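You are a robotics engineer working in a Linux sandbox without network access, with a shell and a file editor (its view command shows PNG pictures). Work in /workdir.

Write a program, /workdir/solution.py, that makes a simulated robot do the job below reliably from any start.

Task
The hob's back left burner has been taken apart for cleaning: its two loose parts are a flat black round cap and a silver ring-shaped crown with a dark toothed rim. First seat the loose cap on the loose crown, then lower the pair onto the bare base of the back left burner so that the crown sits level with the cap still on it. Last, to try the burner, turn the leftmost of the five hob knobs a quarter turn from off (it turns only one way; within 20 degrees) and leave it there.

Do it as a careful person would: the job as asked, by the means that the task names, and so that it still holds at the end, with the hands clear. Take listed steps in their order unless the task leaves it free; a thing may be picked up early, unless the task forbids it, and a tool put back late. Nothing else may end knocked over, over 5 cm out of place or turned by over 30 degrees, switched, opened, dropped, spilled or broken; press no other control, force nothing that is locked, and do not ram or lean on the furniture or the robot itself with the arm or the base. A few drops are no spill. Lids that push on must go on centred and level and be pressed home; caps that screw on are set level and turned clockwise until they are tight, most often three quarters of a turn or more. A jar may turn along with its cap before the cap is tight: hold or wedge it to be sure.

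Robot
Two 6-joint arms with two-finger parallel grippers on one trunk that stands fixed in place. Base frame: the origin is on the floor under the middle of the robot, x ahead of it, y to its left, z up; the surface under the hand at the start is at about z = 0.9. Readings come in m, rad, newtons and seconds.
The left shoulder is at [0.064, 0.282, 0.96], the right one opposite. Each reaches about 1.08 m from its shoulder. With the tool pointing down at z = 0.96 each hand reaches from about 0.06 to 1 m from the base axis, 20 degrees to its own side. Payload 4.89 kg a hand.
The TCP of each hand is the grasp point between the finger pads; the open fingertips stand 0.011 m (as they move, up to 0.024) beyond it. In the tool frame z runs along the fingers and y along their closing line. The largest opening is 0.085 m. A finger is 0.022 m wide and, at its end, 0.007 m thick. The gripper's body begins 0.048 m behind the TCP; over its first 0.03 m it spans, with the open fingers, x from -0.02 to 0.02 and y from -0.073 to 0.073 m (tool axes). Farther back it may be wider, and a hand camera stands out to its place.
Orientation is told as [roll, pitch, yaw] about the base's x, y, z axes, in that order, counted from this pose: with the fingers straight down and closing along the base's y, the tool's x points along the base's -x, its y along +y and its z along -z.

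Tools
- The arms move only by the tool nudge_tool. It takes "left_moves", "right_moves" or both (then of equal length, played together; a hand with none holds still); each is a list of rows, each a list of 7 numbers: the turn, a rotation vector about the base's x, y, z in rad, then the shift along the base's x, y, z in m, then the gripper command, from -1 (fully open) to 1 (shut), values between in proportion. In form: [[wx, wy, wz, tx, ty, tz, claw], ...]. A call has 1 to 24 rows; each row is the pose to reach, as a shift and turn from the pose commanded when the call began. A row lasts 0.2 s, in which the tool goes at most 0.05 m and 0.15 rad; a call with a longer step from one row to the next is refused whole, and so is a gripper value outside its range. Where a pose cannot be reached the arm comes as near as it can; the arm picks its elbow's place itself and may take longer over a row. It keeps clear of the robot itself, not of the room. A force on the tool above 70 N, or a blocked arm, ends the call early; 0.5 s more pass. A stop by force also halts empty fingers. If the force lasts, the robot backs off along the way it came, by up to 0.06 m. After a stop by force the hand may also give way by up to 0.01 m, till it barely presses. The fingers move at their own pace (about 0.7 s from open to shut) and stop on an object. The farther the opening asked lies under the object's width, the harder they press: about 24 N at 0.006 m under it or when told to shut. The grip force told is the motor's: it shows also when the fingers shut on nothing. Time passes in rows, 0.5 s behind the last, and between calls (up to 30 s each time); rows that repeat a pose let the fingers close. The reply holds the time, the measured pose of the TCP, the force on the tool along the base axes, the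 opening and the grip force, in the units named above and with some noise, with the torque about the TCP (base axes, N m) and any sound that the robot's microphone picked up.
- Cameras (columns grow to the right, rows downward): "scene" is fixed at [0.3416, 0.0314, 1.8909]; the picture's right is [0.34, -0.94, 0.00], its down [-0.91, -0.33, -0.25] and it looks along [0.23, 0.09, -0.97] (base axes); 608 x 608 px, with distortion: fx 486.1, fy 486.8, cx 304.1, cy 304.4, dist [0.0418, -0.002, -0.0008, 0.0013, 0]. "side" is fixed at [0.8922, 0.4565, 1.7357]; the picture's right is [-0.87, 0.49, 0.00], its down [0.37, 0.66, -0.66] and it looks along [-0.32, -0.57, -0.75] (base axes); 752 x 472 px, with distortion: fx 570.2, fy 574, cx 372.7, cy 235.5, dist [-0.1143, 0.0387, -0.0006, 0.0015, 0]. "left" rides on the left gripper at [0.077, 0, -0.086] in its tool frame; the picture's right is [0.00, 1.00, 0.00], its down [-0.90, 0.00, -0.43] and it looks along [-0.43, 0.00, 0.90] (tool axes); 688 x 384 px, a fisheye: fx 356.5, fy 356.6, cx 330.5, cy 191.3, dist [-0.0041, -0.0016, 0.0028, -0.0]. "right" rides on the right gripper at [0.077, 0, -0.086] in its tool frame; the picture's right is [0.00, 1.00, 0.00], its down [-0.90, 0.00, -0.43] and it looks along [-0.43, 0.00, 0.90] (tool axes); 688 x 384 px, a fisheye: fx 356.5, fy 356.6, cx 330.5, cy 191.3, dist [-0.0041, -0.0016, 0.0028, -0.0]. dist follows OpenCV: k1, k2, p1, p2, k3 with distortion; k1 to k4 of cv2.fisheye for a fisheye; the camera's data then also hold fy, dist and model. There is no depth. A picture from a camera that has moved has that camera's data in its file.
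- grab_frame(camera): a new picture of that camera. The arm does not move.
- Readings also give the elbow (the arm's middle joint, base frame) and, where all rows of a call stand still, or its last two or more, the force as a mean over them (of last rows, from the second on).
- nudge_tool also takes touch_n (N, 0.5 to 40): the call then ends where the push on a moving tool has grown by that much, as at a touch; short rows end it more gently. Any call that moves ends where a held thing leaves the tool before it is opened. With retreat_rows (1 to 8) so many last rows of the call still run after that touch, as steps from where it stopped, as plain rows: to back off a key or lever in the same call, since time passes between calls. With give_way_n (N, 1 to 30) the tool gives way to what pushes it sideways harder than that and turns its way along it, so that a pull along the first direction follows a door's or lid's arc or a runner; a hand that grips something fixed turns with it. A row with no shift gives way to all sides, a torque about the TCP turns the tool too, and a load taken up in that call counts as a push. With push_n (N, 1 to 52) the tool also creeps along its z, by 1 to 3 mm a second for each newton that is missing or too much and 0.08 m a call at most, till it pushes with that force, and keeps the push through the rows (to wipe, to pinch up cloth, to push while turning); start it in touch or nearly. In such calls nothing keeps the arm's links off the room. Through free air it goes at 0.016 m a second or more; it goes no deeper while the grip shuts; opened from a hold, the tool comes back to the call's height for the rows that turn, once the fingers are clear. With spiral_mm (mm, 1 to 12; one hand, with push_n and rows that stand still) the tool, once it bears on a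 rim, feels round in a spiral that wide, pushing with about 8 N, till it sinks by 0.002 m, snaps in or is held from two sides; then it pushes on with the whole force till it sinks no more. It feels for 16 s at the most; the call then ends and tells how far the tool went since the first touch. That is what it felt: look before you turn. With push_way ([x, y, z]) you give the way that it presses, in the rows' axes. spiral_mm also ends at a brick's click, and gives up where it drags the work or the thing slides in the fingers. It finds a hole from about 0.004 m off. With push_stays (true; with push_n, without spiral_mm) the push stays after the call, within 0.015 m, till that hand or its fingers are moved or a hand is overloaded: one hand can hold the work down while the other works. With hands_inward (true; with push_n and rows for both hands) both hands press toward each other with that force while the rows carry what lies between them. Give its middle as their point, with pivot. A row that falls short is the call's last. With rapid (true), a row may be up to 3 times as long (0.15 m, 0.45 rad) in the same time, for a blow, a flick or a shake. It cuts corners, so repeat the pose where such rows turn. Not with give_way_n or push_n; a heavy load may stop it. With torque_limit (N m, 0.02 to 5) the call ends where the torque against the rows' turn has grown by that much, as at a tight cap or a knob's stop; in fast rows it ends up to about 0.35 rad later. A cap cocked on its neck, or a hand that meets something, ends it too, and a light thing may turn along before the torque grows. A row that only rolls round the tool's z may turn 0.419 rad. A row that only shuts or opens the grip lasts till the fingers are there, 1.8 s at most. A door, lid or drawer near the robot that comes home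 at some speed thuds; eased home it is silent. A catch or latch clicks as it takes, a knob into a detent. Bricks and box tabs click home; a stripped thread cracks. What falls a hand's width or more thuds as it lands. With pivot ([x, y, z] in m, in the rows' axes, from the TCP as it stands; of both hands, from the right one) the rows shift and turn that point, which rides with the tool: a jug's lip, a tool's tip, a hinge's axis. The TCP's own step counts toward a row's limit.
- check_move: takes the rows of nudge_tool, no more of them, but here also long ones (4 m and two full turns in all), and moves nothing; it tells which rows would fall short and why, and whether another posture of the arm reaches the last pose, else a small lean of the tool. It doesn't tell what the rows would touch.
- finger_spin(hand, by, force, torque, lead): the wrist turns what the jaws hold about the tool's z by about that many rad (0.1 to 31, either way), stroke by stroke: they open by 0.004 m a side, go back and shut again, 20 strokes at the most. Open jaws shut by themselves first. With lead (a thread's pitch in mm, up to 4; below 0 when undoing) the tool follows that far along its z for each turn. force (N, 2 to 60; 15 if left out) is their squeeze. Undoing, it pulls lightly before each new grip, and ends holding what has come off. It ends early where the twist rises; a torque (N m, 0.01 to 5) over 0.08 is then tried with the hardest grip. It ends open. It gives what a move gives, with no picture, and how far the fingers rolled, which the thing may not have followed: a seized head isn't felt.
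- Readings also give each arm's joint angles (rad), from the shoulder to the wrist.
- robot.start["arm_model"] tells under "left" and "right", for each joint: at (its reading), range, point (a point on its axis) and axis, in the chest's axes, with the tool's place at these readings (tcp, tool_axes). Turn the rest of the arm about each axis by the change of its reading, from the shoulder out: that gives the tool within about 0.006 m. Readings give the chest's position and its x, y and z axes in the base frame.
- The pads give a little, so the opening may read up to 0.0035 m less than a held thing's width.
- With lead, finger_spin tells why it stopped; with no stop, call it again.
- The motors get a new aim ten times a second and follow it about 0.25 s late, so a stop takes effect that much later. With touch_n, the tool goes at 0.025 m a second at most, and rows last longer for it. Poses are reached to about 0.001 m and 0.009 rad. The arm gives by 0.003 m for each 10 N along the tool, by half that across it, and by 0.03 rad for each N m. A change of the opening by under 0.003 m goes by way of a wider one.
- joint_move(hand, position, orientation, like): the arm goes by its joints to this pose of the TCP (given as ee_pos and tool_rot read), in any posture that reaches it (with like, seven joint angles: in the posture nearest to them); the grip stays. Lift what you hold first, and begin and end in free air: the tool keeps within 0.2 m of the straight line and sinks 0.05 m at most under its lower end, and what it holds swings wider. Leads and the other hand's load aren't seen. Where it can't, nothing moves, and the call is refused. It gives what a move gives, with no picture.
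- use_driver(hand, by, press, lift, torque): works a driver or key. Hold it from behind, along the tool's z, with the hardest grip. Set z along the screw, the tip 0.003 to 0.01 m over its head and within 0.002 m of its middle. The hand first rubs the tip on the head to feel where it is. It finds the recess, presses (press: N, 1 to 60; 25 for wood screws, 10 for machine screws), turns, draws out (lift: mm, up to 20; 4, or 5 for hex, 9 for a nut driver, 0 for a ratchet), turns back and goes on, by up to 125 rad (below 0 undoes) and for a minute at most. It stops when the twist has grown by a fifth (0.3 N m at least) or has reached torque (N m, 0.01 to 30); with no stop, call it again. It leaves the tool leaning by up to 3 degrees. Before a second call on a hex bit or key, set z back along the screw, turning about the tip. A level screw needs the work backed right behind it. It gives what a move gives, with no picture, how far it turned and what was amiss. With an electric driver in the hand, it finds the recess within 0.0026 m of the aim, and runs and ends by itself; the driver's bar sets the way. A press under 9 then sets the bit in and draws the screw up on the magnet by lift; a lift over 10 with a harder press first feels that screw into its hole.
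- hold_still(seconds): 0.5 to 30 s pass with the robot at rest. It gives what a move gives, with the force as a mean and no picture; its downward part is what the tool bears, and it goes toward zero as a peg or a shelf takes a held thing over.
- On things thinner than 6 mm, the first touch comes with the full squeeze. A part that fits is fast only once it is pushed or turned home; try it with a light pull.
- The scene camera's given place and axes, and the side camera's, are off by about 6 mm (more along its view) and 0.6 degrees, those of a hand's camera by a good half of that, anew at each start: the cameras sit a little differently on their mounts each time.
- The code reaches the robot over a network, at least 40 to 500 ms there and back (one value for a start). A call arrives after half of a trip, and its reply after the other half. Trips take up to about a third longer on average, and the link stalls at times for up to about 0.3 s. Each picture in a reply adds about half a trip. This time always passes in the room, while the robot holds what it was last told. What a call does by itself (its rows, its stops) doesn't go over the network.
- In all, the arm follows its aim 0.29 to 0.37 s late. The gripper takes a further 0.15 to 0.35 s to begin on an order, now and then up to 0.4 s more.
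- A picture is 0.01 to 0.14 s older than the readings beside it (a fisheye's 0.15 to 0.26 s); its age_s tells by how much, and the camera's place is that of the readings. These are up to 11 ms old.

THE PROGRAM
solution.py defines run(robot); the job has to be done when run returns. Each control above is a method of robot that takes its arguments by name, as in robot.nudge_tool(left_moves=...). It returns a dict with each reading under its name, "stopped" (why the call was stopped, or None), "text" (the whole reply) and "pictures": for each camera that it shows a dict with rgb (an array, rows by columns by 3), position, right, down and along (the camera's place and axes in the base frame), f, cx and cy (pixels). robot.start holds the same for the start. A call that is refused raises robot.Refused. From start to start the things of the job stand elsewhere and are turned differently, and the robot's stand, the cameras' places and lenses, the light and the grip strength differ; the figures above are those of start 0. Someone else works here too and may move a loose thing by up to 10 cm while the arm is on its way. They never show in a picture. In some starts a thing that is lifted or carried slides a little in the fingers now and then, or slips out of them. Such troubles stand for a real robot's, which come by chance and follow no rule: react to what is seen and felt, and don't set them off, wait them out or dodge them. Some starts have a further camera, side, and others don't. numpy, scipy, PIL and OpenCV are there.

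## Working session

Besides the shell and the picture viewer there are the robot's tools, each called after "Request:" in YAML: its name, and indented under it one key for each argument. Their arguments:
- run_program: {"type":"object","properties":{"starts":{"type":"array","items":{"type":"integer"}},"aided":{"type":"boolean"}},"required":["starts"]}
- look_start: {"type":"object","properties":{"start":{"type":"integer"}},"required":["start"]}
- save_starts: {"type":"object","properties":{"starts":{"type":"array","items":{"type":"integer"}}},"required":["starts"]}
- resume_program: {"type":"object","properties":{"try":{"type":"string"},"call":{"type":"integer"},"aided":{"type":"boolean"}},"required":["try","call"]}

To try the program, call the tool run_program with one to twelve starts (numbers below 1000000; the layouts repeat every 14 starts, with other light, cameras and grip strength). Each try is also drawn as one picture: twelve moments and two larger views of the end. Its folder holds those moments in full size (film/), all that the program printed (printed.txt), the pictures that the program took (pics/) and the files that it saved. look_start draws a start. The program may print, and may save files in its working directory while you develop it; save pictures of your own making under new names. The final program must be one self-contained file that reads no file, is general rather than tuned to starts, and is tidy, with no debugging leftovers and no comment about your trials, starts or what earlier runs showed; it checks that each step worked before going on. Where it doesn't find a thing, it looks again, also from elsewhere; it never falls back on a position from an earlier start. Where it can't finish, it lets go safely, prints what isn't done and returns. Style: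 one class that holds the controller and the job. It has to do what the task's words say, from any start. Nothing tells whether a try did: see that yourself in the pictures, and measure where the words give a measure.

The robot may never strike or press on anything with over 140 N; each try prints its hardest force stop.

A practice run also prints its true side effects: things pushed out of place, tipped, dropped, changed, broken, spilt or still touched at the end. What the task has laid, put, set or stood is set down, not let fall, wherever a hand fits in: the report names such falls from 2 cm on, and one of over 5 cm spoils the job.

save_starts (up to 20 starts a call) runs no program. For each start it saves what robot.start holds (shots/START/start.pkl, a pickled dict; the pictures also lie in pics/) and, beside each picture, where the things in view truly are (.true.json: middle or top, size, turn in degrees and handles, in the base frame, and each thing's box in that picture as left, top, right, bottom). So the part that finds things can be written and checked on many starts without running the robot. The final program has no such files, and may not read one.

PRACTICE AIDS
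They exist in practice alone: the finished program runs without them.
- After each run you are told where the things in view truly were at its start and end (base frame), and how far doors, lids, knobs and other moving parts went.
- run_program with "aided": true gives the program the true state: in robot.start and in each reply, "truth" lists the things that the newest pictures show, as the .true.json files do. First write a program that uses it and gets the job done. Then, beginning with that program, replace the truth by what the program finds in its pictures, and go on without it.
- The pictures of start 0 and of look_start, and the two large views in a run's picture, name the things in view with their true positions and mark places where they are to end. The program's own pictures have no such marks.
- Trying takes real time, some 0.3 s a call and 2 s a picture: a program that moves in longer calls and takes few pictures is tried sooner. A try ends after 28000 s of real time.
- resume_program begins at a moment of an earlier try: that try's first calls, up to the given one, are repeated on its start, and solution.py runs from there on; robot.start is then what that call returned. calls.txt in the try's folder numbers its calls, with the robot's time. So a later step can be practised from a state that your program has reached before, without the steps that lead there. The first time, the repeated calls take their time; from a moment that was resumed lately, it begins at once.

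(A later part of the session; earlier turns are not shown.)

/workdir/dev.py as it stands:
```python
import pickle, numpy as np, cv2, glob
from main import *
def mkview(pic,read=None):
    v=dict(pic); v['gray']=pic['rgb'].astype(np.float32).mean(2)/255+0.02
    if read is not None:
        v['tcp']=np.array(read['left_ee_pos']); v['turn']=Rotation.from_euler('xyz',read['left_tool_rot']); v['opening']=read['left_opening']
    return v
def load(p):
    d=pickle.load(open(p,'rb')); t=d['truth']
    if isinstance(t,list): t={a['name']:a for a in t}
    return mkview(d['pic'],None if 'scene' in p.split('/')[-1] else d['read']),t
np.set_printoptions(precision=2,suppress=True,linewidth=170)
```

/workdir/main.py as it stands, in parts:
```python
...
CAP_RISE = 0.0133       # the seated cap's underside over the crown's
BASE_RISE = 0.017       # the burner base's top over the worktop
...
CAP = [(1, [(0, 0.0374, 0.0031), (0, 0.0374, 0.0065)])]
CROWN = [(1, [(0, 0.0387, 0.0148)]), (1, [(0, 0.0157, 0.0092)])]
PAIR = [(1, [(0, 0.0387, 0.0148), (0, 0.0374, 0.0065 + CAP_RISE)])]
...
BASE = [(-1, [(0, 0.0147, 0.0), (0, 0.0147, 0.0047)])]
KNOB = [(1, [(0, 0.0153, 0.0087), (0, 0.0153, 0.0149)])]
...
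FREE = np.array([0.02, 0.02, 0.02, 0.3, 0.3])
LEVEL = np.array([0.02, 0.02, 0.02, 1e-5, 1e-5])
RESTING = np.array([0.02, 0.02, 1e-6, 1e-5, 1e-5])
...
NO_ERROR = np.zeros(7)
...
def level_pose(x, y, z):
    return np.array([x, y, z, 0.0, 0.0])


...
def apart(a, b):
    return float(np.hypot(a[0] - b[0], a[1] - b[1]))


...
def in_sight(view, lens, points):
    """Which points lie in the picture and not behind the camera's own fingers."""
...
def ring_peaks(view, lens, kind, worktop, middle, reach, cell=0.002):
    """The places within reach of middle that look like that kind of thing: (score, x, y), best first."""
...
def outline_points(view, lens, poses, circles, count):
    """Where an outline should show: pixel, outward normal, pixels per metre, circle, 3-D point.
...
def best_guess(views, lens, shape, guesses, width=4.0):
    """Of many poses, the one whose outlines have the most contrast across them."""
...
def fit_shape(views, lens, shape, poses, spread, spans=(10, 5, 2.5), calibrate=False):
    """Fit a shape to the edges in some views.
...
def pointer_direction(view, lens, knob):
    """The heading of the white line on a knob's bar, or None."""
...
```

View /workdir/my/s_a.png

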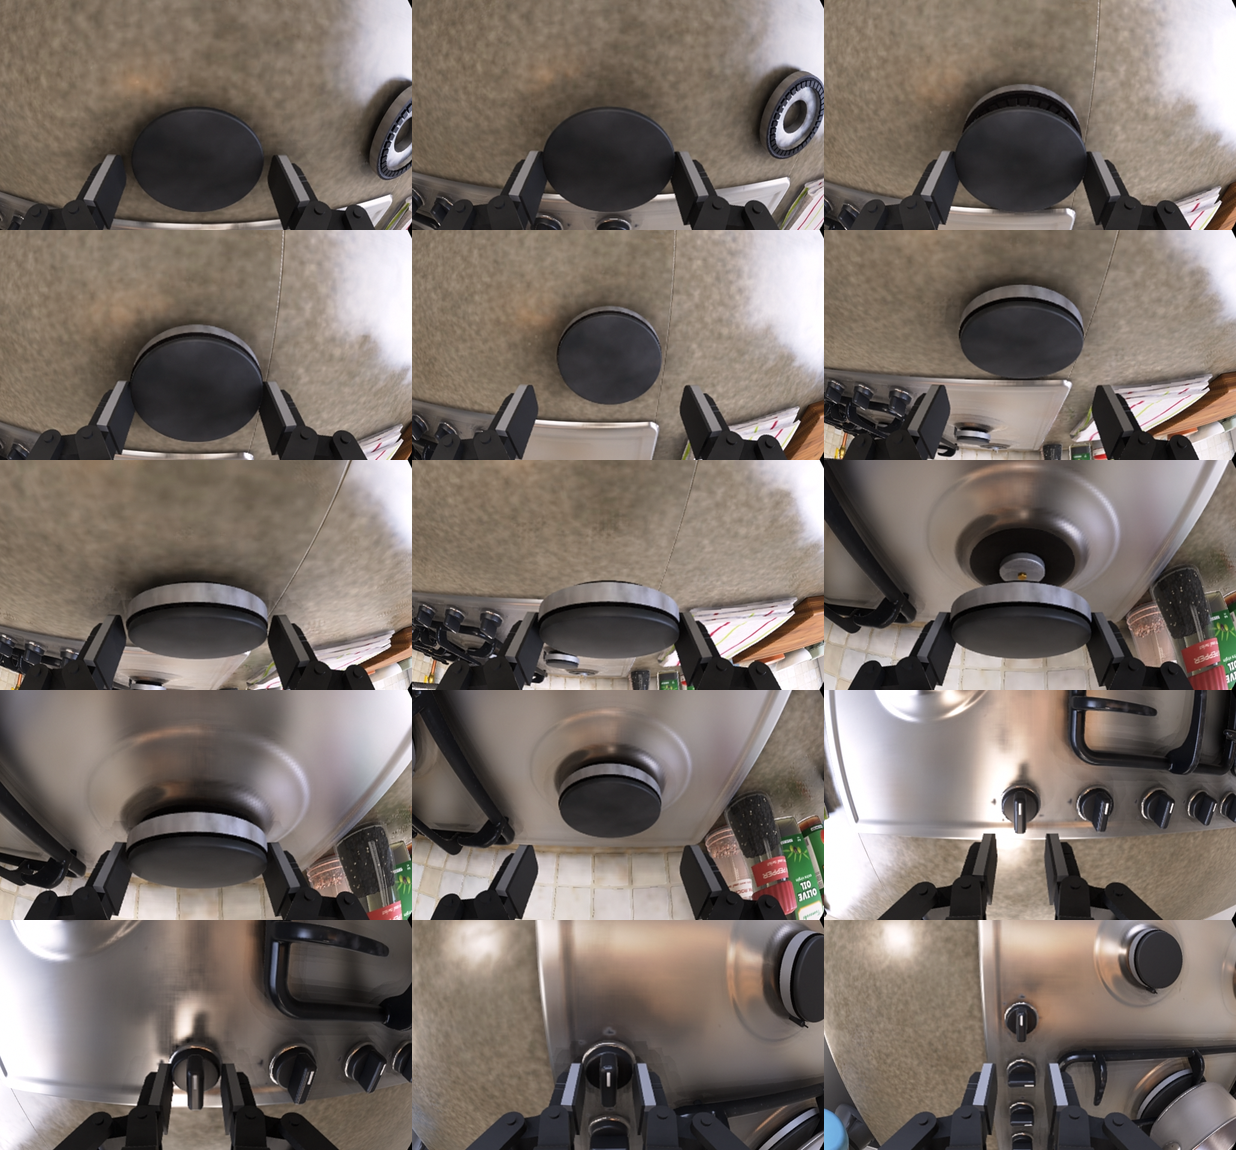

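```bash
cd /workdir; cat >> dev.py <<'E'
def calib(s):
    vs=[load(f'runs/005_start{s}/crown{i}.pkl') for i in range(6)]
    c=np.array(vs[-1][1]['medium burner crown']['centre'])
    pose,lens,share=fit_shape([v for v,_ in vs],NO_ERROR,CROWN,level_pose(c[0],c[1],0.9),LEVEL,spans=(14,10,5,2.5),calibrate=True)
    return pose,lens
def draw(view,lens,shape,poses,name=None,scale=2):
    im=cv2.resize(view['rgb'][:,:,::-1],None,fx=scale,fy=scale,interpolation=cv2.INTER_CUBIC)
    poses=np.array(poses).reshape(-1,5)
    for sign,circles in shape:
        pixel,normal,_,_,pt=outline_points(view,lens,poses,circles,90)
        ok=in_sight(view,lens,pt)
        for p,o in zip(pixel,ok): cv2.circle(im,(int(round((p[0]+.5)*scale-.5)),int(round((p[1]+.5)*scale-.5))),1,(0,255,0) if o else (0,0,255),-1)
    if name: cv2.imwrite(name,im)
    return im
E
cat > t3.py <<'E'
from dev import *
import time
pose,lens=calib(0)
def tp(t,name,h):
    a=t[name]; c=np.array(a['centre']); return np.r_[c[:2],c[2]-h,0,0],a.get('tilt')
for f in sorted(glob.glob('runs/004_start0/*.pkl'))+sorted(glob.glob('runs/006_start0/*.pkl')):
    v,t=load(f); n=f.split('/')[-1]
    if 'knob' in n or 'end' in n or n.startswith('22_open'): continue
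    if 'medium burner cap' not in t: print(n,'no truth'); continue
    cap,tilt=tp(t,'medium burner cap',0.004)
    out=[n[:16].ljust(16)]
    g=cap+[.001,-.001,.001,0,0]
    p,_,sh=fit_shape([v],lens,CAP,g,FREE); out+=['CAP',(p[:3]-cap[:3])*1e3,np.degrees(p[3:]),round(sh,2)]
    if 'medium burner crown' in t:
        cr,tilt2=tp(t,'medium burner crown',0.0085)
        if apart(cr,cap)<0.008:
            p,_,sh=fit_shape([v],lens,PAIR,cr+[.001,-.001,.001,0,0],FREE); out+=['PAIR',(p[:3]-cr[:3])*1e3,np.degrees(p[3:]),round(sh,2),tilt,tilt2]
    print(*out)
E
python3 t3.py
```

```text
00_capdown.pkl   CAP [ 0.01 -0.11 -1.11] [-0.39 -0.24] 0.92
01_capshut.pkl   CAP [ 0.23 -0.49 -1.29] [-0.78 -0.58] 0.86
02_caplift.pkl   CAP [ 0.22 -0.01 -0.46] [-0.77  0.06] 0.91
03_over.pkl      CAP [ 0.66 -0.77  2.19] [-2.98  2.97] 0.55 PAIR [ 0.1  -0.24  1.45] [-0.4  -2.48] 0.45 0 0
04_over.pkl      CAP [-1.06 -2.07  5.61] [-8.26  0.86] 0.49 PAIR [ 1.51 -1.17  7.75] [ -3.23 -11.26] 0.6 0 0
05_seat.pkl      CAP [-0.8  -1.68  0.53] [1.89 1.89] 0.58 PAIR [-0.58 -0.37 -0.46] [-0.2  -0.24] 0.99 0 0
06_open.pkl      CAP [ 0.94 -0.33 -1.04] [0.88 1.58] 0.73 PAIR [-0.6  -0.06 -0.47] [ 0.38 -0.08] 0.99 0 0
07_up.pkl        CAP [-2.61 -0.21  0.98] [ 0.32 -1.15] 0.98 PAIR [-0.73 -0.12 -0.18] [0.42 0.41] 0.99 0 0
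08_tilt.pkl      CAP [ 0.24 -1.19 -0.58] [ 3.42 -3.34] 0.52 PAIR [-0.1  -0.22 -0.12] [ 0.05 -0.03] 0.84 0 0
09_pairdown.pkl  CAP [ 5.13 -0.06 -0.09] [-0.48  2.07] 0.65 PAIR [-0.08 -0.05 -0.  ] [-0.07 -0.29] 0.98 0 0
10_pairshut.pkl  CAP [ 8.79  0.68 -1.21] [-0.6  1.4] 0.65 PAIR [-0.3  -0.27  0.13] [-0.09 -0.23] 0.99 0 0
11_pairlift.pkl  CAP [-8.21 -4.01  4.58] [-0.39  4.18] 0.68 PAIR [-0.82  0.64  0.21] [-0.12 -0.22] 0.86 0 0
12_pairover.pkl  CAP [ 8.29  0.39 -1.49] [-0.63  1.39] 0.77 PAIR [-0.21  0.5  -0.26] [-0.09 -0.24] 1.0 0 0
13_pairover.pkl  CAP [ 3.38 -2.09 -0.52] [0.46 1.65] 0.62 PAIR [-0.16 -0.73  0.51] [-0.09 -0.2 ] 1.0 0 0
14_pairseat.pkl  CAP [-0.47 -2.23  1.34] [-0.59  2.86] 0.62 PAIR [ 0.13  0.25 -0.45] [-0.1  -0.15] 0.99 0 0
15_open.pkl      CAP [ 7.41 -0.2  -1.29] [-0.49  1.62] 0.67 PAIR [ 0.02  0.3  -0.42] [-0.06 -0.1 ] 0.98 0 0
16_up.pkl        CAP [-3.39 -0.96  0.33] [-0.04 -1.08] 0.91 PAIR [ 0.28  0.07 -0.7 ] [ 0.06 -0.08] 1.0 0 0
00_caplift.pkl   CAP [ 0.18 -0.4  -1.73] [-0.4  -0.33] 0.9
01_over.pkl      CAP [ 0.87 -1.33  0.4 ] [0.45 3.14] 0.79 PAIR [ 1.06 -2.26 10.92] [ -6.83 -13.02] 0.53 0 0
02_seat1_0.pkl   CAP [ 0.99 -0.37 -0.58] [0.07 2.57] 0.81 PAIR [-0.43 -0.76  0.09] [-1.51 -0.33] 0.99 0 0
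03_seat2_0.pkl   CAP [ 0.75 -0.78 -0.74] [0.13 2.45] 0.8 PAIR [0.   0.09 2.39] [ 0.89 -3.38] 0.99 0 0
04_seat3_0.pkl   CAP [ 1.99  0.5  -2.1 ] [-0.56  0.53] 0.72 PAIR [0.39 0.1  2.46] [ 0.55 -3.76] 0.97 1 0
05_seat4_0.pkl   CAP [ 1.28 -0.25 -1.09] [0.11 1.3 ] 0.78 PAIR [ 0.68 -0.08  3.41] [ 0.   -5.63] 0.92 1 0
06_seat0_2.pkl   CAP [ 1.19 -1.14 -0.48] [0.67 2.01] 0.83 PAIR [-0.69  0.71  2.12] [ 1.88 -1.16] 0.93 0 0
07_seat0_-3.pkl  CAP [ 1.85  0.27 -1.48] [-0.34  1.7 ] 0.77 PAIR [-1.45 -1.73  2.93] [-3.83 -1.45] 0.89 0 0
08_seat6_0.pkl   CAP [ 2.61  0.02 -1.71] [-0.3   1.59] 0.79 PAIR [ 0.33 -0.25  3.88] [ 0.81 -5.71] 0.94 0 0
09_seat0_0.pkl   CAP [ 0.57 -0.92 -0.13] [0.5  2.64] 0.85 PAIR [-0.92 -0.45 -0.18] [-0.18 -0.23] 0.99 0 0
10_up.pkl        CAP [-2.79 -0.43  1.13] [-0.58 -1.75] 0.98 PAIR [-0.9  -0.61  0.04] [-0.4  -0.01] 1.0 0 0
11_pairshut.pkl  CAP [-1.08 -1.58  1.9 ] [-0.2   3.05] 0.56 PAIR [-0.53  0.01  0.06] [-0.37 -0.27] 0.99 0 0
12_pairlift.pkl  CAP [-7.24 -5.12  4.78] [-2.11  3.61] 0.6 PAIR [ 0.01 -0.53  0.11] [-0.3  -0.25] 0.88 0 0
13_pairover.pkl  CAP [ 8.43  0.21 -0.92] [-0.62  1.35] 0.78 PAIR [-0.43 -0.29  0.37] [-0.32 -0.26] 0.99 0 0
14_pseat-1_0.pkl CAP [-0.77 -1.55  1.28] [0.06 2.92] 0.55 PAIR [-0.13  0.11 -0.44] [-0.34 -0.17] 1.0 0 0
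15_pseat-2_0.pkl CAP [ 0.44 -1.36  1.69] [-0.12 -2.02] 0.6 PAIR [12.24  0.38 -0.96] [-0.65 -2.86] 0.7 5 5
16_pseat-3_0.pkl CAP [ 0.06 -1.68  1.87] [-1.33 -0.06] 0.64 PAIR [ 6.51 -2.58 -0.16] [ 0.27 -1.24] 0.61 3 3
17_pseat-4_0.pkl CAP [ 0.09 -0.95  1.46] [-0.59 -2.76] 0.61 PAIR [ 2.76 -1.47  1.28] [-0.69 -2.03] 0.67 6 6
18_pseat2_0.pkl  CAP [-4.49 -0.14  0.31] [-1.96  3.49] 0.93 PAIR [-0.86 -0.64 -0.1 ] [-1.96  4.33] 0.94 5 5
19_pseat3_0.pkl  CAP [-4.37 -0.04 -0.09] [-1.85  3.53] 0.85 PAIR [-0.7  -0.54  0.48] [-1.89  4.38] 0.94 5 5
20_pseat0_2.pkl  CAP [ 2.37 -3.26 -0.4 ] [0.52 0.13] 0.52 PAIR [-0.17 -0.06  0.07] [-1.44  0.04] 1.0 1 1
21_pseat0_3.pkl  CAP [ 0.84 -2.73  0.05] [0.06 0.72] 0.54 PAIR [-0.06  0.01  0.19] [-1.58  0.37] 1.0 1 1
22_pseat0_-2.pkl CAP [ 1.17 -2.9   0.13] [0.14 0.76] 0.54 PAIR [-0.   -0.09  0.26] [-1.5   0.23] 1.0 1 1
23_pseat0_-3.pkl CAP [-0.4  -3.31  0.42] [2.31 0.99] 0.64 PAIR [-0.82 -0.32  0.17] [0.81 0.33] 1.0 1 1
24_pseat0_5.pkl  CAP [ 9.23  1.18 -2.01] [-0.11  1.9 ] 0.77 PAIR [-0.1  -0.11 -0.45] [0.74 0.32] 1.0 1 1
25_pseat0_0.pkl  CAP [-5.3  -1.19  0.28] [0.36 4.21] 0.82 PAIR [-1.61 -0.17  0.69] [0.39 5.02] 0.84 5 5
26_up.pkl        CAP [-3.29 -0.83  0.04] [ 0.37 -1.03] 0.91 PAIR [ 0.1   0.28 -0.82] [0.51 0.06] 0.98 0 0
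```

```bash
cd /workdir; python3 - <<'E'
import pickle,json,numpy as np
np.set_printoptions(precision=3,suppress=True,linewidth=170)
for s in range(20):
    d=pickle.load(open(f'shots/{s}/start.pkl','rb'))
    import glob
    t={}
    for f in glob.glob(f'shots/{s}/pics/*.true.json')+glob.glob(f'shots/{s}/*.true.json'):
        j=json.load(open(f))
        for a in (j if isinstance(j,list) else j.get('things',[])): t[a['name']]=a
    g=lambda n: np.array(t[n]['centre'][:2]) if n in t else None
    print(s,np.array(d['left_ee_pos']),np.array(d['right_ee_pos']),d['right_joint angles'][0] if 'right_joint angles' in d else '', 'cap',g('medium burner cap'),'crown',g('medium burner crown'),'K',g('back left burner knob'),list(d['pictures']))
print([k for k in d])
print(json.dumps(d['arm_model']['right'])[:1500])
E
head -c 2500 runs/005_start9/printed.txt; echo; cat runs/007_start0/solution.py | sed -n '/^def run/,$p'; head -c 2500 runs/007_start0/printed.txt
```

```text
0 [0.573 0.302 1.182] [ 0.444 -0.167  1.219] 0.288 cap [ 0.469 -0.058] crown [0.45 0.1 ] K [ 0.569 -0.053] ['scene', 'right', 'left', 'side']
1 [0.379 0.086 1.234] [ 0.475 -0.298  1.248] -0.03 cap [ 0.418 -0.118] crown [0.45 0.05] K [ 0.569 -0.103] ['scene', 'right', 'left', 'side']
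2 [0.429 0.203 1.258] [ 0.534 -0.17   1.188] 0.232 cap [ 0.486 -0.014] crown [0.45 0.15] K [ 0.569 -0.003] ['scene', 'right', 'left', 'side']
3 [0.495 0.263 1.234] [ 0.517 -0.216  1.178] 0.148 cap [ 0.385 -0.034] crown [0.45 0.1 ] K [ 0.569 -0.053] ['scene', 'right', 'left', 'side']
4 [0.372 0.112 1.241] [ 0.44  -0.179  1.232] 0.264 cap [ 0.409 -0.095] crown [0.45 0.1 ] K [ 0.569 -0.053] ['scene', 'right', 'left', 'side']
5 [0.418 0.225 1.284] [ 0.457 -0.128  1.178] 0.36 cap [ 0.521 -0.069] crown [0.5  0.15] K [ 0.619 -0.003] ['scene', 'right', 'left', 'side']
6 [0.489 0.273 1.232] [ 0.442 -0.172  1.244] 0.278 cap [ 0.411 -0.028] crown [0.45 0.15] K [ 0.569 -0.003] ['scene', 'right', 'left', 'side']
7 [0.45  0.149 1.243] [ 0.365 -0.13   1.259] 0.435 cap [ 0.479 -0.057] crown [0.45 0.1 ] K [ 0.569 -0.053] ['scene', 'right', 'left', 'side']
8 [0.506 0.24  1.212] [ 0.516 -0.219  1.2  ] 0.143 cap [0.412 0.001] crown [0.45 0.15] K [ 0.569 -0.003] ['scene', 'right', 'left', 'side']
9 [0.451 0.148 1.238] [ 0.421 -0.218  1.283] 0.18 cap [ 0.34  -0.012] crown [0.4 0.1] K [ 0.519 -0.053] ['scene', 'right', 'left', 'side']
10 [0.377 0.094 1.28 ] [ 0.43  -0.2    1.245] 0.22 cap [ 0.4   -0.179] crown [0.45 0.05] K [ 0.569 -0.103] ['scene', 'right', 'left', 'side']
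11 [0.513 0.226 1.189] [ 0.502 -0.248  1.239] 0.086 cap [ 0.421 -0.121] crown [0.5 0.1] K [ 0.619 -0.053] ['scene', 'right', 'left', 'side']
12 [0.44  0.176 1.245] [ 0.557 -0.205  1.182] 0.159 cap [ 0.373 -0.105] crown [0.45 0.15] K [ 0.569 -0.003] ['scene', 'right', 'left', 'side']
13 [0.378 0.088 1.224] [ 0.5   -0.253  1.231] 0.073 cap [ 0.344 -0.131] crown [0.45 0.05] K [ 0.569 -0.103] ['scene', 'right', 'left', 'side']
14 [0.431 0.199 1.253] [ 0.549 -0.226  1.182] 0.12 cap [ 0.469 -0.058] crown [0.45 0.1 ] K [ 0.569 -0.053] ['scene', 'right', 'left', 'side']
15 [0.368 0.124 1.26 ] [ 0.554 -0.35   1.188] -0.131 cap [ 0.418 -0.118] crown [0.45 0.05] K [ 0.569 -0.103] ['scene', 'right', 'left', 'side']
16 [0.473 0.301 1.204] [ 0.447 -0.158  1.223] 0.304 cap [ 0.486 -0.014] crown [0.45 0.15] K [ 0.569 -0.003] ['scene', 'right', 'left', 'side']
17 [0.507 0.238 1.2  ] [ 0.366 -0.128  1.271] 0.44 cap [ 0.385 -0.034] crown [0.45 0.1 ] K [ 0.569 -0.053] ['scene', 'right', 'left', 'side']
18 [0.522 0.206 1.21 ] [ 0.361 -0.141  1.271] 0.414 cap [ 0.409 -0.095] crown [0.45 0.1 ] K [ 0.569 -0.053] ['scene', 'right', 'left', 'side']
19 [0.479 0.29  1.217] [ 0.36  -0.144  1.275] 0.407 cap [ 0.521 -0.069] crown [0.5  0.15] K [ 0.619 -0.003] ['scene', 'right', 'left', 'side']
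['stopped', 'text', 'time', 'left_ee_pos', 'left_tool_rot', 'left_wrist_force', 'left_wrist_torque', 'left_opening', 'left_gripper_force', 'left_joint angles', 'left_elbow', 'right_ee_pos', 'right_tool_rot', 'right_wrist_force', 'right_wrist_torque', 'right_opening', 'right_gripper_force', 'right_joint angles', 'right_elbow', 'chest position', 'chest axes', 'pictures', 'arm_model']
{"at": [0.40684, -0.19268, 0.0, 1.3994, 1.20742, 1.56765, 0.40719], "range": [[-2.96706, 2.96706], [-1.65806, 1.95477], [0.0, 0.0], [0.03491, 2.86234], [-1.15192, 4.76475], [-2.96706, 2.96706], [-3.05433, 3.05433]], "point": [[0.06, -0.42, 0.0], [0.0054, -0.2933, 0.0], [0.0054, -0.2933, 0.0], [-0.0175, -0.4458, 0.4171], [0.3189, -0.3009, 0.5567], [0.2686, -0.1842, 0.5567], [0.3604, -0.1444, 0.4568]], "axis": [[0.0, 0.0, 1.0], [-0.3956, 0.9184, 0.0], [0.0, 0.0, 0.0], [-0.3956, 0.9184, 0.0], [0.3956, -0.9184, 0.0], [-0.9184, -0.3956, -0.0007], [-0.0005, 0.0032, -1.0]], "slides": [false, false, false, false, false, false, false], "tcp": [0.3603, -0.1439, 0.3148], "tool_axes": [[-1.0, 0.0005, 0.0006], [0.0005, 1.0, 0.0032], [-0.0005, 0.0032, -1.0]]}
 t 2.3 [0.3396, -0.4511, 1.2543] [0.009, -0.005, 0.002] F [-0.2, -0.4, -1.3] T [-0.02, -0.05, 0.02] op 0.0853 0.0 stop stopped in row 7 (right hand): the arm was blocked (upper arm on something outside); the commanded pose is now the measured one
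 t 5.2 [0.3802, -0.0, 1.1976] [-0.002, -0.002, 0.0] F [-0.5, 0.3, -1.7] T [0.03, -0.02, 0.02] op 0.085 0.0 stop None
 t 7.7 [0.5165, -0.0953, 1.1804] [0.004, 0.002, 0.0] F [-0.3, -0.1, -0.3] T [0.04, -0.01, -0.03] op 0.085 0.1 stop stopped in row 6 (right hand): the arm was blocked (upper arm on something outside); the commanded pose is now the measured one
 t 10.4 [0.7017, 0.0498, 1.1214] [0.004, -0.201, -0.004] F [0.3, 0.4, -0.6] T [-0.02, -0.01, -0.01] op 0.085 0.0 stop None
 t 12.7 [0.8257, 0.0237, 1.0057] [0.002, -0.497, -0.003] F [0.5, 0.4, 0.2] T [-0.04, 0.01, 0.02] op 0.085 0.1 stop None
 t 15.4 [0.8497, 0.025, 0.9783] [-0.003, -0.499, -0.396] F [0.3, 0.2, 0.3] T [0.01, -0.01, -0.02] op 0.085 0.1 stop None
 t 17.4 [0.8308, 0.0247, 0.9728] [-0.005, -0.655, 0.004] F [-0.7, -0.5, 0.1] T [0.0, -0.01, 0.01] op 0.085 0.0 stop None
 t 18.6 [0.829, 0.0243, 0.9747] [-0.004, -0.644, 0.002] F [0.1, -0.1, 0.7] T [0.0, 0.02, 0.02] op 0.085 0.1 stop stopped in row 2 (right hand): the arm was blocked (upper arm on something outside); the commanded pose is now the measured one
 t 19.5 [0.8285, 0.0243, 0.9731] [-0.002, -0.64, 0.0] F [0.5, 0.0, 0.2] T [0.03, 0.06, 0.04] op 0.085 0.0 stop stopped in row 2 (right hand): the arm was blocked (upper arm on something outside); the commanded pose is now the measured one
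 t 20.7 [0.8264, 0.0237, 0.9733] [0.003, -0.64, -0.009] F [0.5, 0.4, 0.3] T [-0.02, 0.03, -0.01] op 0.085 0.1 stop stopped in row 2 (right hand): the arm was blocked (upper arm on something outside); the commanded pose is now the measured one
 t 21.9 [0.8252, 0.0236, 0.973] [0.009, -0.64, -0.023] F [-0.4, 0.1, 0.3] T [0.01, 0.0, 0.0] op 0.085 0.1 stop stopped in row 2 (right hand): the arm was blocked (upper arm on something outside); the commanded pose is now the measured one
 t 23.1 [0.8242, 0.0239, 0.9735] [0.014, -0.639, -0.028] F [0.3, -0.6, 0.8] T [0.0, 0.04, 0.0] op 0.085 0.2 stop stopped in row 2 (right hand): the arm was blocked (upper arm on something outside); the commanded pose is now the measured one
 t 24.1 [0.822, 0.0237, 0.9724] [0.017, -0.639, -0.04] F [-0.1, -0.4, 0.7] T [0.07, 0.06, 0.03] op 0.085 0.1 stop stopped in row 2 (right hand): the arm was blocked (upper arm on something outside); the co
def run(robot):
    with open('log.txt','w') as f, contextlib.redirect_stdout(f): work(robot)
def work(robot):
    r=R(robot); h='left'
    r.go('right',[0.36,-0.33,1.32])
    def mv(d,tag,n=1,hold=0,**kw):
        d=np.array(d,float)
        rows=[[0,0,0,*map(float,d*min(1,(i+1)/n)),-1] for i in range(n+hold)]
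        r.last=robot.nudge_tool(left_moves=rows,**kw); r.p[h]=r.p[h]+d
        e=np.array(r.last['left_ee_pos'])-r.p[h]
        print('X',tag,np.round(d*1e3,1),'meas-cmd',np.round(e*1e3,1),'meas-goal',np.round((np.array(r.last['left_ee_pos'])-G)[:2]*1e3,1),r.last['left_tool_rot'])
    for G,rpy in [(np.array([0.45,0.0,1.05]),[0,0,0]),(np.array([0.9,0.026,1.03]),[0,-0.5,0])]:
        r.go(h,G,rpy,hold=1)
        for rep in range(3):
            for i in range(3):
                e=G-np.array(r.last['left_ee_pos']); e[2]=0
                mv(e,'corr')
            mv([0,0,-0.001],'dn');mv([0,0,-0.002],'dn');mv([0,0,-0.003],'dn',n=3,touch_n=4);mv([0,0,-0.008],'dn',n=8,touch_n=4);mv([0,0,-0.008],'dn',n=2,touch_n=4)
            mv([0,0,0],'zero')
            mv([0,0,0.022],'up',n=2,hold=1)
```

View /workdir/runs/005_start9/film.png

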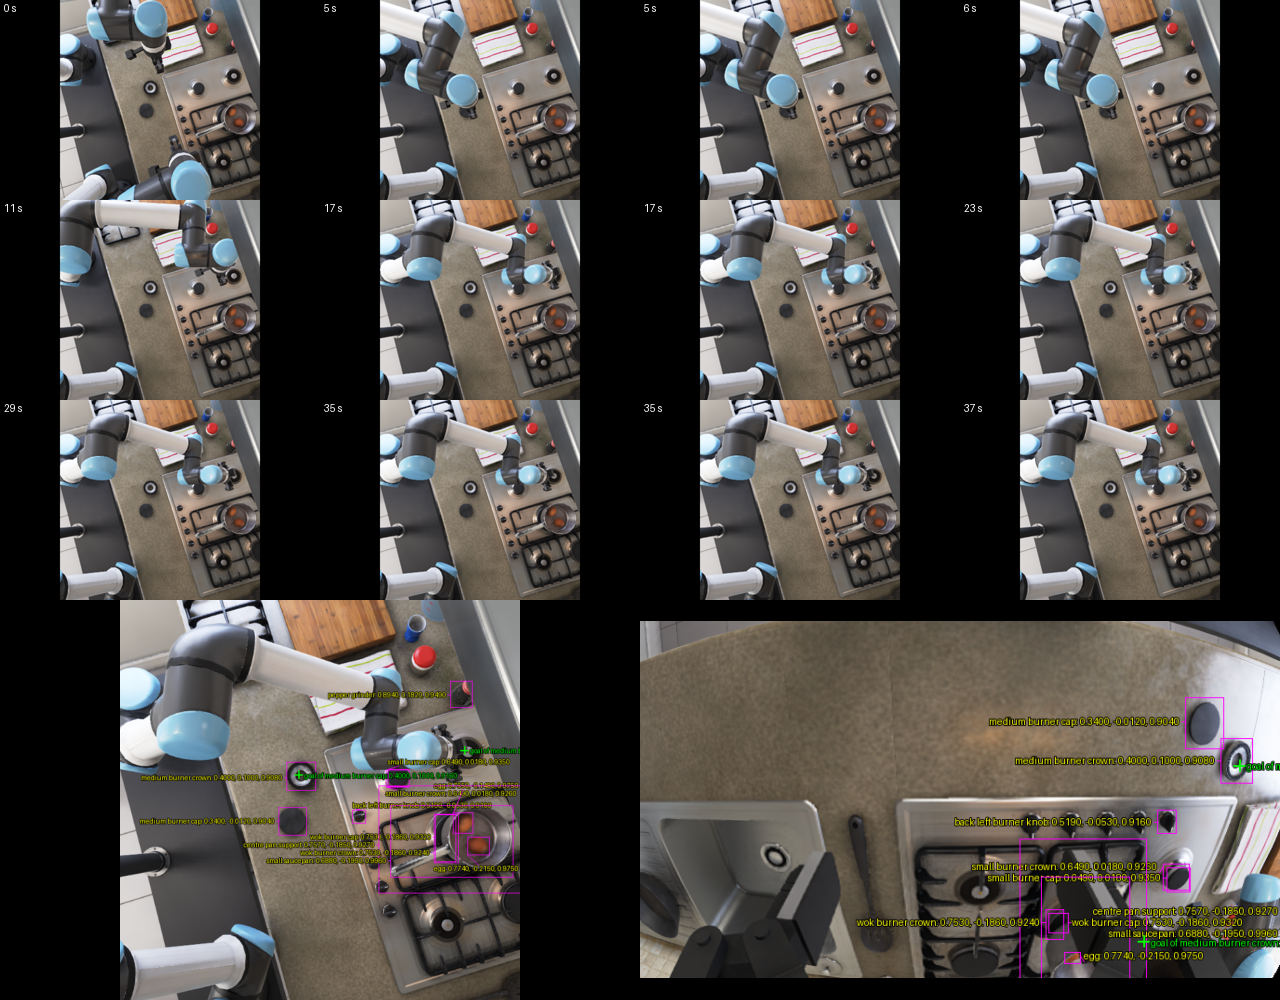

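```bash
cd /workdir; head -40 runs/007_start0/log.txt | cut -c1-200; grep -n -A12 'touch open' runs/004_start0/printed.txt | cut -c1-400 | head -30; grep -n -A14 'knobturn' runs/004_start0/printed.txt | cut -c1-260 | head -60; grep -rn -i 'reach' runs/00[23]_start0/printed.txt | cut -c1-420 | head -12
```

```text
 t 2.0 [0.3585, -0.3298, 1.3207] [0.003, -0.005, 0.0] F [0.9, -0.4, 0.0] T [-0.01, -0.01, 0.0] op 0.0851 0.0 stop None
 t 4.7 [0.4487, 0.0003, 1.0486] [0.0, 0.0, 0.0] F [-0.4, 0.7, 0.3] T [-0.02, -0.02, -0.02] op 0.0852 0.0 stop None
X corr [ 1.3 -0.3  0. ] meas-cmd [-1.4  0.1 -1.5] meas-goal [-0.1 -0.2] [0.0, 0.0, 0.0]
X corr [0.1 0.2 0. ] meas-cmd [-0.1  0.2 -0.6] meas-goal [1.3 0.1] [0.0, 0.0, 0.0]
X corr [-1.3 -0.1  0. ] meas-cmd [-1.   0.7 -0.6] meas-goal [-0.9  0.5] [0.0, 0.0, 0.0]
X dn [ 0.  0. -1.] meas-cmd [-1.   0.6  0.4] meas-goal [-0.9  0.4] [0.0, 0.0, 0.0]
X dn [ 0.  0. -2.] meas-cmd [-0.  -0.2  0.3] meas-goal [ 0.1 -0.4] [0.0, 0.0, 0.0]
X dn [ 0.  0. -3.] meas-cmd [-0.1  0.1  0.7] meas-goal [ 0.  -0.1] [0.0, 0.0, 0.0]
X dn [ 0.  0. -8.] meas-cmd [ 0.3 -0.8  0.7] meas-goal [ 0.4 -1. ] [0.0, 0.0, 0.0]
X dn [ 0.  0. -8.] meas-cmd [ 0.1 -0.6 -0.2] meas-goal [ 0.2 -0.8] [0.0, 0.0, 0.0]
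X zero [0. 0. 0.] meas-cmd [ 0.2 -0.7 -0.1] meas-goal [ 0.3 -0.9] [0.0, 0.0, 0.0]
X up [ 0.  0. 22.] meas-cmd [-0.1  0.1  0.7] meas-goal [ 0.  -0.1] [0.0, 0.0, 0.0]
X corr [0.  0.1 0. ] meas-cmd [-0.1 -0.   0.5] meas-goal [ 0.  -0.1] [0.0, 0.0, 0.0]
X corr [0.  0.1 0. ] meas-cmd [-0.1 -0.1  0.5] meas-goal [ 0.  -0.1] [0.0, 0.0, 0.0]
X corr [0.  0.1 0. ] meas-cmd [-0.1 -0.2  0.5] meas-goal [ 0.  -0.1] [0.0, 0.0, 0.0]
X dn [ 0.  0. -1.] meas-cmd [-0.   0.1  0.7] meas-goal [0.1 0.2] [0.0, 0.0, 0.0]
X dn [ 0.  0. -2.] meas-cmd [-0.2  0.1  0.4] meas-goal [-0.1  0.2] [0.0, 0.0, 0.0]
X dn [ 0.  0. -3.] meas-cmd [ 0.1 -0.1  0.3] meas-goal [0.2 0. ] [0.0, 0.0, 0.0]
X dn [ 0.  0. -8.] meas-cmd [-1.1 -0.2  0.2] meas-goal [-1.  -0.1] [0.0, 0.0, 0.0]
X dn [ 0.  0. -8.] meas-cmd [-1.  -0.   0.7] meas-goal [-0.9  0.1] [0.0, 0.0, 0.0]
X zero [0. 0. 0.] meas-cmd [-1.  -0.   0.9] meas-goal [-0.9  0.1] [0.0, 0.0, 0.0]
X up [ 0.  0. 22.] meas-cmd [-1.  -0.2  0.1] meas-goal [-0.9 -0.1] [0.0, 0.0, 0.0]
X corr [0.9 0.1 0. ] meas-cmd [-1.1  0.3 -0.1] meas-goal [-0.1  0.5] [0.0, 0.0, 0.0]
X corr [ 0.1 -0.5  0. ] meas-cmd [-0.7 -0.1  0.1] meas-goal [ 0.4 -0.4] [0.0, 0.0, 0.0]
X corr [-0.4  0.4  0. ] meas-cmd [-0.3 -0.5  0.1] meas-goal [ 0.4 -0.4] [0.0, 0.0, 0.0]
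X dn [ 0.  0. -1.] meas-cmd [ 0.6 -0.2 -0.2] meas-goal [ 1.3 -0.1] [0.0, 0.0, 0.0]
X dn [ 0.  0. -2.] meas-cmd [ 0.7 -0.2 -0.1] meas-goal [ 1.4 -0.1] [0.0, 0.0, 0.0]
X dn [ 0.  0. -3.] meas-cmd [-0.2 -0.7  0.2] meas-goal [ 0.5 -0.6] [0.0, 0.0, 0.0]
X dn [ 0.  0. -8.] meas-cmd [-0.4 -0.4  0.4] meas-goal [ 0.3 -0.3] [0.0, 0.0, 0.0]
X dn [ 0.  0. -8.] meas-cmd [ 0.4 -0.1 -0.8] meas-goal [1.1 0. ] [0.0, 0.0, 0.0]
X zero [0. 0. 0.] meas-cmd [ 0.5 -0.2 -0.7] meas-goal [ 1.2 -0.1] [0.0, 0.0, 0.0]
X up [ 0.  0. 22.] meas-cmd [ 0.4 -0.5  0.1] meas-goal [ 1.1 -0.4] [0.0, 0.0, 0.0]
 t 42.2 [0.8997, 0.0271, 1.0309] [-0.002, -0.497, 0.002] F [-0.3, 0.2, 0.3] T [0.03, -0.03, -0.01] op 0.0852 0.2 stop None
X corr [ 0.3 -1.1  0. ] meas-cmd [0.1 0.4 0.2] meas-goal [ 0.4 -0.7] [-0.002, -0.499, 0.002]
X corr [-0.4  0.7  0. ] meas-cmd [-0.1  0.5  0.2] meas-goal [-0.2  0.1] [-0.002, -0.499, 0.002]
X corr [ 0.2 -0.1  0. ] meas-cmd [-0.3  0.6  0.2] meas-goal [-0.2  0.1] [-0.002, -0.499, 0.002]
X dn [ 0.  0. -1.] meas-cmd [ 0.1 -0.1 -0. ] meas-goal [ 0.2 -0.6] [-0.002, -0.499, 0.002]
X dn [ 0.  0. -2.] meas-cmd [ 0.3 -0.4  0.5] meas-goal [ 0.4 -0.9] [-0.002, -0.499, 0.002]
X dn [ 0.  0. -3.] meas-cmd [ 0.1 -0.3  0.1] meas-goal [ 0.2 -0.8] [-0.002, -0.499, 0.002]
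X dn [ 0.  0. -8.] meas-cmd [ 0.2 -0.1 -0. ] meas-goal [ 0.3 -0.6] [-0.002, -0.499, 0.002]
8:touch open t 12.8 [0.3606, 0.0203, 0.9108] [0.0, 0.0, 0.0] F [-0.4, -0.1, 1.4] T [0.03, 0.0, -0.01] op 0.0852 0.1 stop stopped in row 7 (left hand): the force on the tool changed by as much as was asked; the commanded pose now lies on the row's line, as far along as the tool got
9-time: 12.8
10-left_ee_pos: [0.3606, 0.0203, 0.9108]
11-left_tool_rot: [0.0, 0.0, 0.0]
12-left_wrist_force: [-0.4, -0.1, 1.4]
13-left_wrist_torque: [0.03, 0.0, -0.01]
14-left_opening: 0.0852
15-left_gripper_force: 0.1
16-left_joint angles: [0.654, 0.148, 0.0, 2.042, 2.19, 1.571, 0.654]
17-left_elbow: [0.1049, 0.3752, 1.3798]
18-right_ee_pos: [0.3495, -0.4498, 1.2515]
19-right_tool_rot: [0.0, -0.002, 0.0]
20-right_wrist_force: [0.0, -0.2, 0.6]
121:     knobturn medium burner cap [0.905, 0.027, 0.935] 27.0 0 [0.931, 0.939] None
122:     knobturn medium burner crown [0.905, 0.026, 0.926] -90.0 0 [0.917, 0.934] None
123:     knobturn back left burner knob [0.569, -0.053, 0.916] None None None 13.8
124-time: 80.8
125-left_ee_pos: [0.5682, -0.0531, 0.9417]
126-left_tool_rot: [0.0, 0.002, -2.901]
127-left_wrist_force: [-2.2, 3.8, 4.8]
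128-left_wrist_torque: [-0.01, 0.06, 0.01]
129-left_opening: 0.0095
130-left_gripper_force: 24.2
131-left_joint angles: [0.557, 0.534, 0.0, 1.408, 1.943, 1.573, -2.344]
132-left_elbow: [0.2417, 0.3022, 1.3266]
133-right_ee_pos: [0.3494, -0.4497, 1.2516]
134-right_tool_rot: [0.0, -0.002, 0.0]
135-right_wrist_force: [-0.4, 0.2, 0.8]
136-right_wrist_torque: [0.01, 0.0, 0.0]
137-right_opening: 0.0851
--
145:     knobturn medium burner cap [0.905, 0.027, 0.935] 27.0 0 [0.931, 0.939] None
146:     knobturn medium burner crown [0.905, 0.026, 0.926] -90.0 0 [0.917, 0.934] None
147:     knobturn back left burner knob [0.569, -0.053, 0.916] None None None 89.7
148-time: 84.6
149-left_ee_pos: [0.5692, -0.0537, 0.9417]
150-left_tool_rot: [0.0, 0.002, -1.576]
151-left_wrist_force: [0.7, -2.3, 4.3]
152-left_wrist_torque: [0.09, 0.04, -0.04]
153-left_opening: 0.0095
154-left_gripper_force: 23.7
155-left_joint angles: [0.557, 0.536, 0.0, 1.405, 1.939, 1.573, -1.019]
156-left_elbow: [0.2416, 0.2988, 1.3264]
157-right_ee_pos: [0.3495, -0.4499, 1.2515]
158-right_tool_rot: [0.0, -0.002, 0.0]
159-right_wrist_force: [0.2, 1.0, -0.4]
160-right_wrist_torque: [-0.04, 0.01, 0.0]
161-right_opening: 0.0851
runs/003_start0/printed.txt:9:every row is in reach
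runs/003_start0/printed.txt:10:{'stopped': None, 'every row is in reach': '', 'truth': [{'name': 'medium burner cap', 'centre': [0.469, -0.058, 0.904], 'size': [0.076, 0.076, 0.008], 'yaw': 27.0, 'tilt': 0, 'foot_top_z': [0.9, 0.908]}, {'name': 'back left burner crown', 'top': [0.447, 0.159, 0.916], 'size': [0.076, 0.076], 'yaw': -106.0}, {'name': 'medium burner crown', 'centre': [0.447, 0.159, 0.908], 'size': [0.079
```

View /workdir/start0/pics/000_side.png

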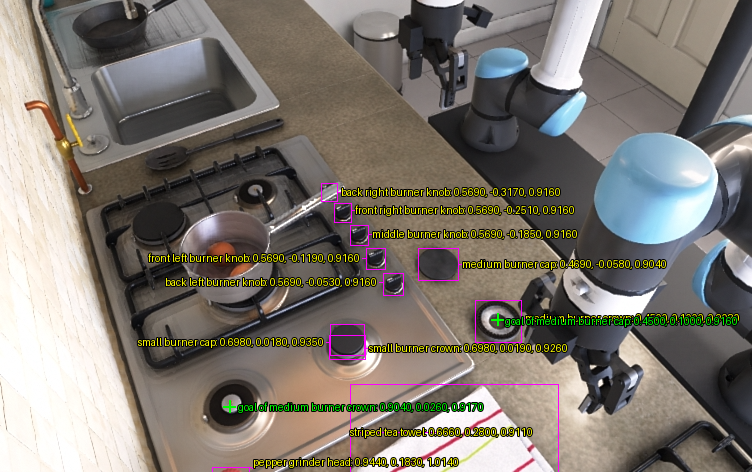

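```bash
cd /workdir; cat > t4.py <<'E'
from dev import *
import time, itertools
def grid(pose,*axes):
    return pose+np.stack(np.meshgrid(*axes,indexing='ij'),-1).reshape(-1,5)
ims=[]
for s in [0,10,11,13]:
    L=lambda n: load(f'runs/005_start{s}/{n}.pkl')
    cr,lens=calib(s); W=cr[2]
    print('==',s,W)
    t=L('cap4')[1]; K=np.array(t['back left burner knob']['centre']); c=np.array(t['medium burner cap']['centre'])
    B=np.array([K[0]+.335,K[1]+.079,.917])
    vs=[L(f'base{i}')[0] for i in range(3)]
    for sel in ([0,1,2],[0,2],[1,2]):
      for sp in (LEVEL,RESTING):
        p=ring_peaks(vs[sel[0]],lens,'base',W,B[:2],0.04)[0]
        pose,_,sh=fit_shape([vs[i] for i in sel],lens,BASE,level_pose(p[1],p[2],W+BASE_RISE),sp)
        print('base',sel,round(p[0],2),(pose[:3]-B)*1e3,round(sh,2))
    ims.append(draw(vs[1],lens,BASE,pose)[100:600,400:1000])
    vs=[L(f'knob{i}')[0] for i in range(3)]
    for sel in ([0],[1],[2],[1,2]):
        p=ring_peaks(vs[sel[0]],lens,'knob',W,K[:2],0.02)[0]
        pose,_,sh=fit_shape([vs[i] for i in sel],lens,KNOB,level_pose(p[1],p[2],W),RESTING,spans=(6,3,2.5))
        d=pointer_direction(vs[sel[0]],lens,pose)
        print('knob',sel,round(p[0],2),(np.array(p[1:])-K[:2])*1e3,(pose[:2]-K[:2])*1e3,round(sh,2),None if d is None else np.degrees(d).round(1))
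    ims.append(draw(vs[2],lens,KNOB,pose)[100:600,400:1000])
    vs=[L(f'cap{i}')[0] for i in range(5)]
    for sel in ([1,3],[0,3],[1,2,3],[4]):
        t0=time.time()
        g=best_guess([vs[i] for i in sel],lens,CAP,grid(level_pose(c[0]+.005,c[1]-.004,W),np.arange(-12,13,3)*1e-3,np.arange(-12,13,3)*1e-3,np.arange(-3,31,3)*1e-3,[0],[0]))
        pose,_,sh=fit_shape([vs[i] for i in sel],lens,CAP,g,FREE)
        p2,_,sh2=fit_shape([vs[i] for i in sel],lens,PAIR,g-[0,0,CAP_RISE,0,0],FREE)
        print('cap',sel,(g[:3]-[c[0],c[1],W])*1e3,(pose[:3]-[c[0],c[1],W])*1e3,np.degrees(pose[3:]),round(sh,2),'| pair',(p2[:3]-[c[0],c[1],W])*1e3,round(sh2,2),round(time.time()-t0,2))
cv2.imwrite('my/s_b.png',cv2.resize(np.vstack([np.hstack(ims[:4]),np.hstack(ims[4:])]),None,fx=.65,fy=.65,interpolation=cv2.INTER_AREA))
cr,lens=calib(0)
for n in ['17_knob','18_knobdown','22_open','23_end']:
    v,t=load(f'runs/004_start0/{n}.pkl'); K=np.array(t['back left burner knob']['centre'])
    pose,_,sh=fit_shape([v],lens,KNOB,level_pose(K[0],K[1],cr[2]),RESTING,spans=(6,3,2.5)); d=pointer_direction(v,lens,pose)
    print(n,(pose[:2]-K[:2])*1e3,sh,None if d is None else np.degrees(d).round(1))
E
python3 t4.py
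```

```text
== 0 0.8996690934284264
base [0, 1, 2] 1.0 [ 0.11 -0.27 -0.78] 0.39
base [0, 1, 2] 1.0 [-0.36 -0.15 -0.33] 0.44
base [0, 2] 1.0 [ 2.5  -0.01 -2.14] 0.93
base [0, 2] 1.0 [ 0.66 -0.16 -0.33] 0.24
base [1, 2] 1.0 [ 0.01 -0.25 -0.81] 0.98
base [1, 2] 1.0 [-0.52 -0.14 -0.33] 0.88
knob [0] 0.98 [-2. -2.] [-0.72 -0.34] 0.89 -0.1
knob [1] 0.94 [ 2. -4.] [ 0.71 -2.92] 0.44 12.5
knob [2] 1.0 [ 2. -2.] [-0.6  -0.32] 0.76 -0.4
knob [1, 2] 0.94 [ 2. -4.] [ 0.39 -2.  ] 0.26 5.8
cap [1, 3] [-1. -1.  0.] [-0.73 -0.25  0.02] [-0.36  0.34] 0.88 | pair [ -0.08  -0.31 -13.53] 0.49 0.49
cap [0, 3] [ 2. -1. -3.] [-0.46 -0.45 -0.03] [-0.35 -0.01] 0.92 | pair [  0.25  -0.42 -13.08] 0.78 0.4
cap [1, 2, 3] [-1. -1.  0.] [-0.44 -0.41 -0.2 ] [-0.14  0.08] 0.9 | pair [ -0.3   -0.68 -13.43] 0.54 0.69
cap [4] [-1. -1.  0.] [-0.32 -0.09 -0.67] [-0.33 -0.35] 0.91 | pair [  1.32  -0.14 -15.01] 0.89 0.26
== 10 0.8998122846264764
base [0, 1, 2] 1.0 [-0.3  -0.24 -0.47] 0.93
base [0, 1, 2] 1.0 [-0.63 -0.18 -0.19] 0.93
base [0, 2] 1.0 [-0.22 -0.11 -0.6 ] 0.93
base [0, 2] 1.0 [-0.78 -0.08 -0.19] 0.93
base [1, 2] 1.0 [-0.13 -0.36 -0.56] 0.97
base [1, 2] 1.0 [-0.57 -0.27 -0.19] 0.98
knob [0] 0.96 [-2. -2.] [-0.64 -0.03] 0.86 -1.2
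knob [1] 0.91 [ 4. -2.] [-0.76  0.06] 0.79 -4.9
knob [2] 1.0 [0. 0.] [-0.82  0.26] 0.76 0.8
knob [1, 2] 0.91 [ 4. -2.] [ 0.06 -1.34] 0.3 4.0
cap [1, 3] [-1. -1.  0.] [-0.6  -0.13  0.08] [0.   0.12] 0.9 | pair [ -0.04  -0.16 -13.22] 0.63 0.51
cap [0, 3] [-1. -1.  0.] [-0.92  0.01  0.31] [0.02 0.28] 0.93 | pair [ -0.42  -0.51 -12.6 ] 0.57 0.51
cap [1, 2, 3] [-1. -1.  0.] [-0.77 -0.07  0.23] [-0.09  0.17] 0.9 | pair [ -0.59  -0.35 -12.86] 0.64 0.62
cap [4] [-1. -1.  0.] [-0.32 -0.39 -0.73] [ 0.13 -0.32] 0.9 | pair [  1.06  -0.35 -14.86] 0.89 0.28
== 11 0.9001254935351954
base [0, 1, 2] 1.0 [ 0.35 -0.24  0.12] 0.96
base [0, 1, 2] 1.0 [ 0.34 -0.24  0.13] 0.96
base [0, 2] 1.0 [ 0.66 -0.16 -0.12] 0.96
base [0, 2] 1.0 [ 0.33 -0.15  0.13] 0.96
base [1, 2] 1.0 [ 0.39 -0.3   0.09] 0.97
base [1, 2] 1.0 [ 0.35 -0.29  0.13] 0.97
knob [0] 0.92 [ 2. -2.] [ 0.19 -0.34] 0.89 -0.3
knob [1] 0.97 [ 4. -4.] [ 1.11 -3.18] 0.49 13.0
knob [2] 1.0 [ 2. -2.] [-0.06  0.16] 0.72 0.0
knob [1, 2] 0.97 [ 4. -4.] [ 0.06 -0.59] 0.5 -4.2
cap [1, 3] [-1. -1.  0.] [ 0.21 -0.32  0.14] [-0.05  0.03] 0.89 | pair [  0.96  -0.26 -13.45] 0.52 0.5
cap [0, 3] [-1. -1.  0.] [ 0.21 -0.4   0.19] [ 0.06 -0.11] 0.88 | pair [  0.82  -0.29 -12.87] 0.77 0.58
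cap [1, 2, 3] [-1. -1.  0.] [ 0.33 -0.35 -0.  ] [ 0.13 -0.09] 0.9 | pair [  0.46  -0.64 -13.23] 0.54 0.9
cap [4] [-1. -1.  0.] [ 0.69 -0.4  -0.6 ] [ 0.04 -0.57] 0.91 | pair [  2.32  -0.28 -15.05] 0.88 0.29
== 13 0.9001442293365787
base [0, 1, 2] 1.0 [-0.36  0.51 -0.04] 0.9
base [0, 1, 2] 1.0 [-0.58  0.54  0.14] 0.91
base [0, 2] 1.0 [-0.98  0.4   0.41] 0.89
base [0, 2] 1.0 [-0.59  0.39  0.14] 0.9
base [1, 2] 1.0 [-0.19  0.48 -0.04] 0.9
base [1, 2] 1.0 [-0.41  0.54  0.14] 0.9
knob [0] 0.99 [-2. -2.] [-0.57  0.21] 0.87 0.3
knob [1] 0.93 [ 4. -2.] [ 1.48 -0.34] 0.3 0.0
knob [2] 1.0 [2. 0.] [-0.21  0.54] 0.8 -1.2
knob [1, 2] 0.93 [ 4. -2.] [ 1.07 -1.03] 0.29 4.3
cap [1, 3] [-1. -1.  0.] [-0.76  0.3   0.54] [-0.14  0.04] 0.87 | pair [ -0.19   0.22 -12.9 ] 0.52 0.59
cap [0, 3] [-1. -1.  0.] [-0.65  0.1   0.52] [ 0.08 -0.22] 0.84 | pair [ -0.3   -0.14 -12.26] 0.73 0.54
cap [1, 2, 3] [-1. -1.  0.] [-0.54  0.4   0.14] [-0.15 -0.4 ] 0.8 | pair [ -0.38   0.14 -13.04] 0.52 0.85
cap [4] [-1. -1.  0.] [-0.41  0.01 -0.29] [-0.03 -0.24] 0.82 | pair [  0.88   0.07 -14.3 ] 0.82 0.26
17_knob [-0.97 -0.72] 0.8777777777777778 0.5
18_knobdown [-1.19 -0.57] 0.7368421052631579 119.3
22_open [-0.23 -0.7 ] 0.7368421052631579 90.1
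23_end [-0.78 -0.26] 0.9 89.1
```

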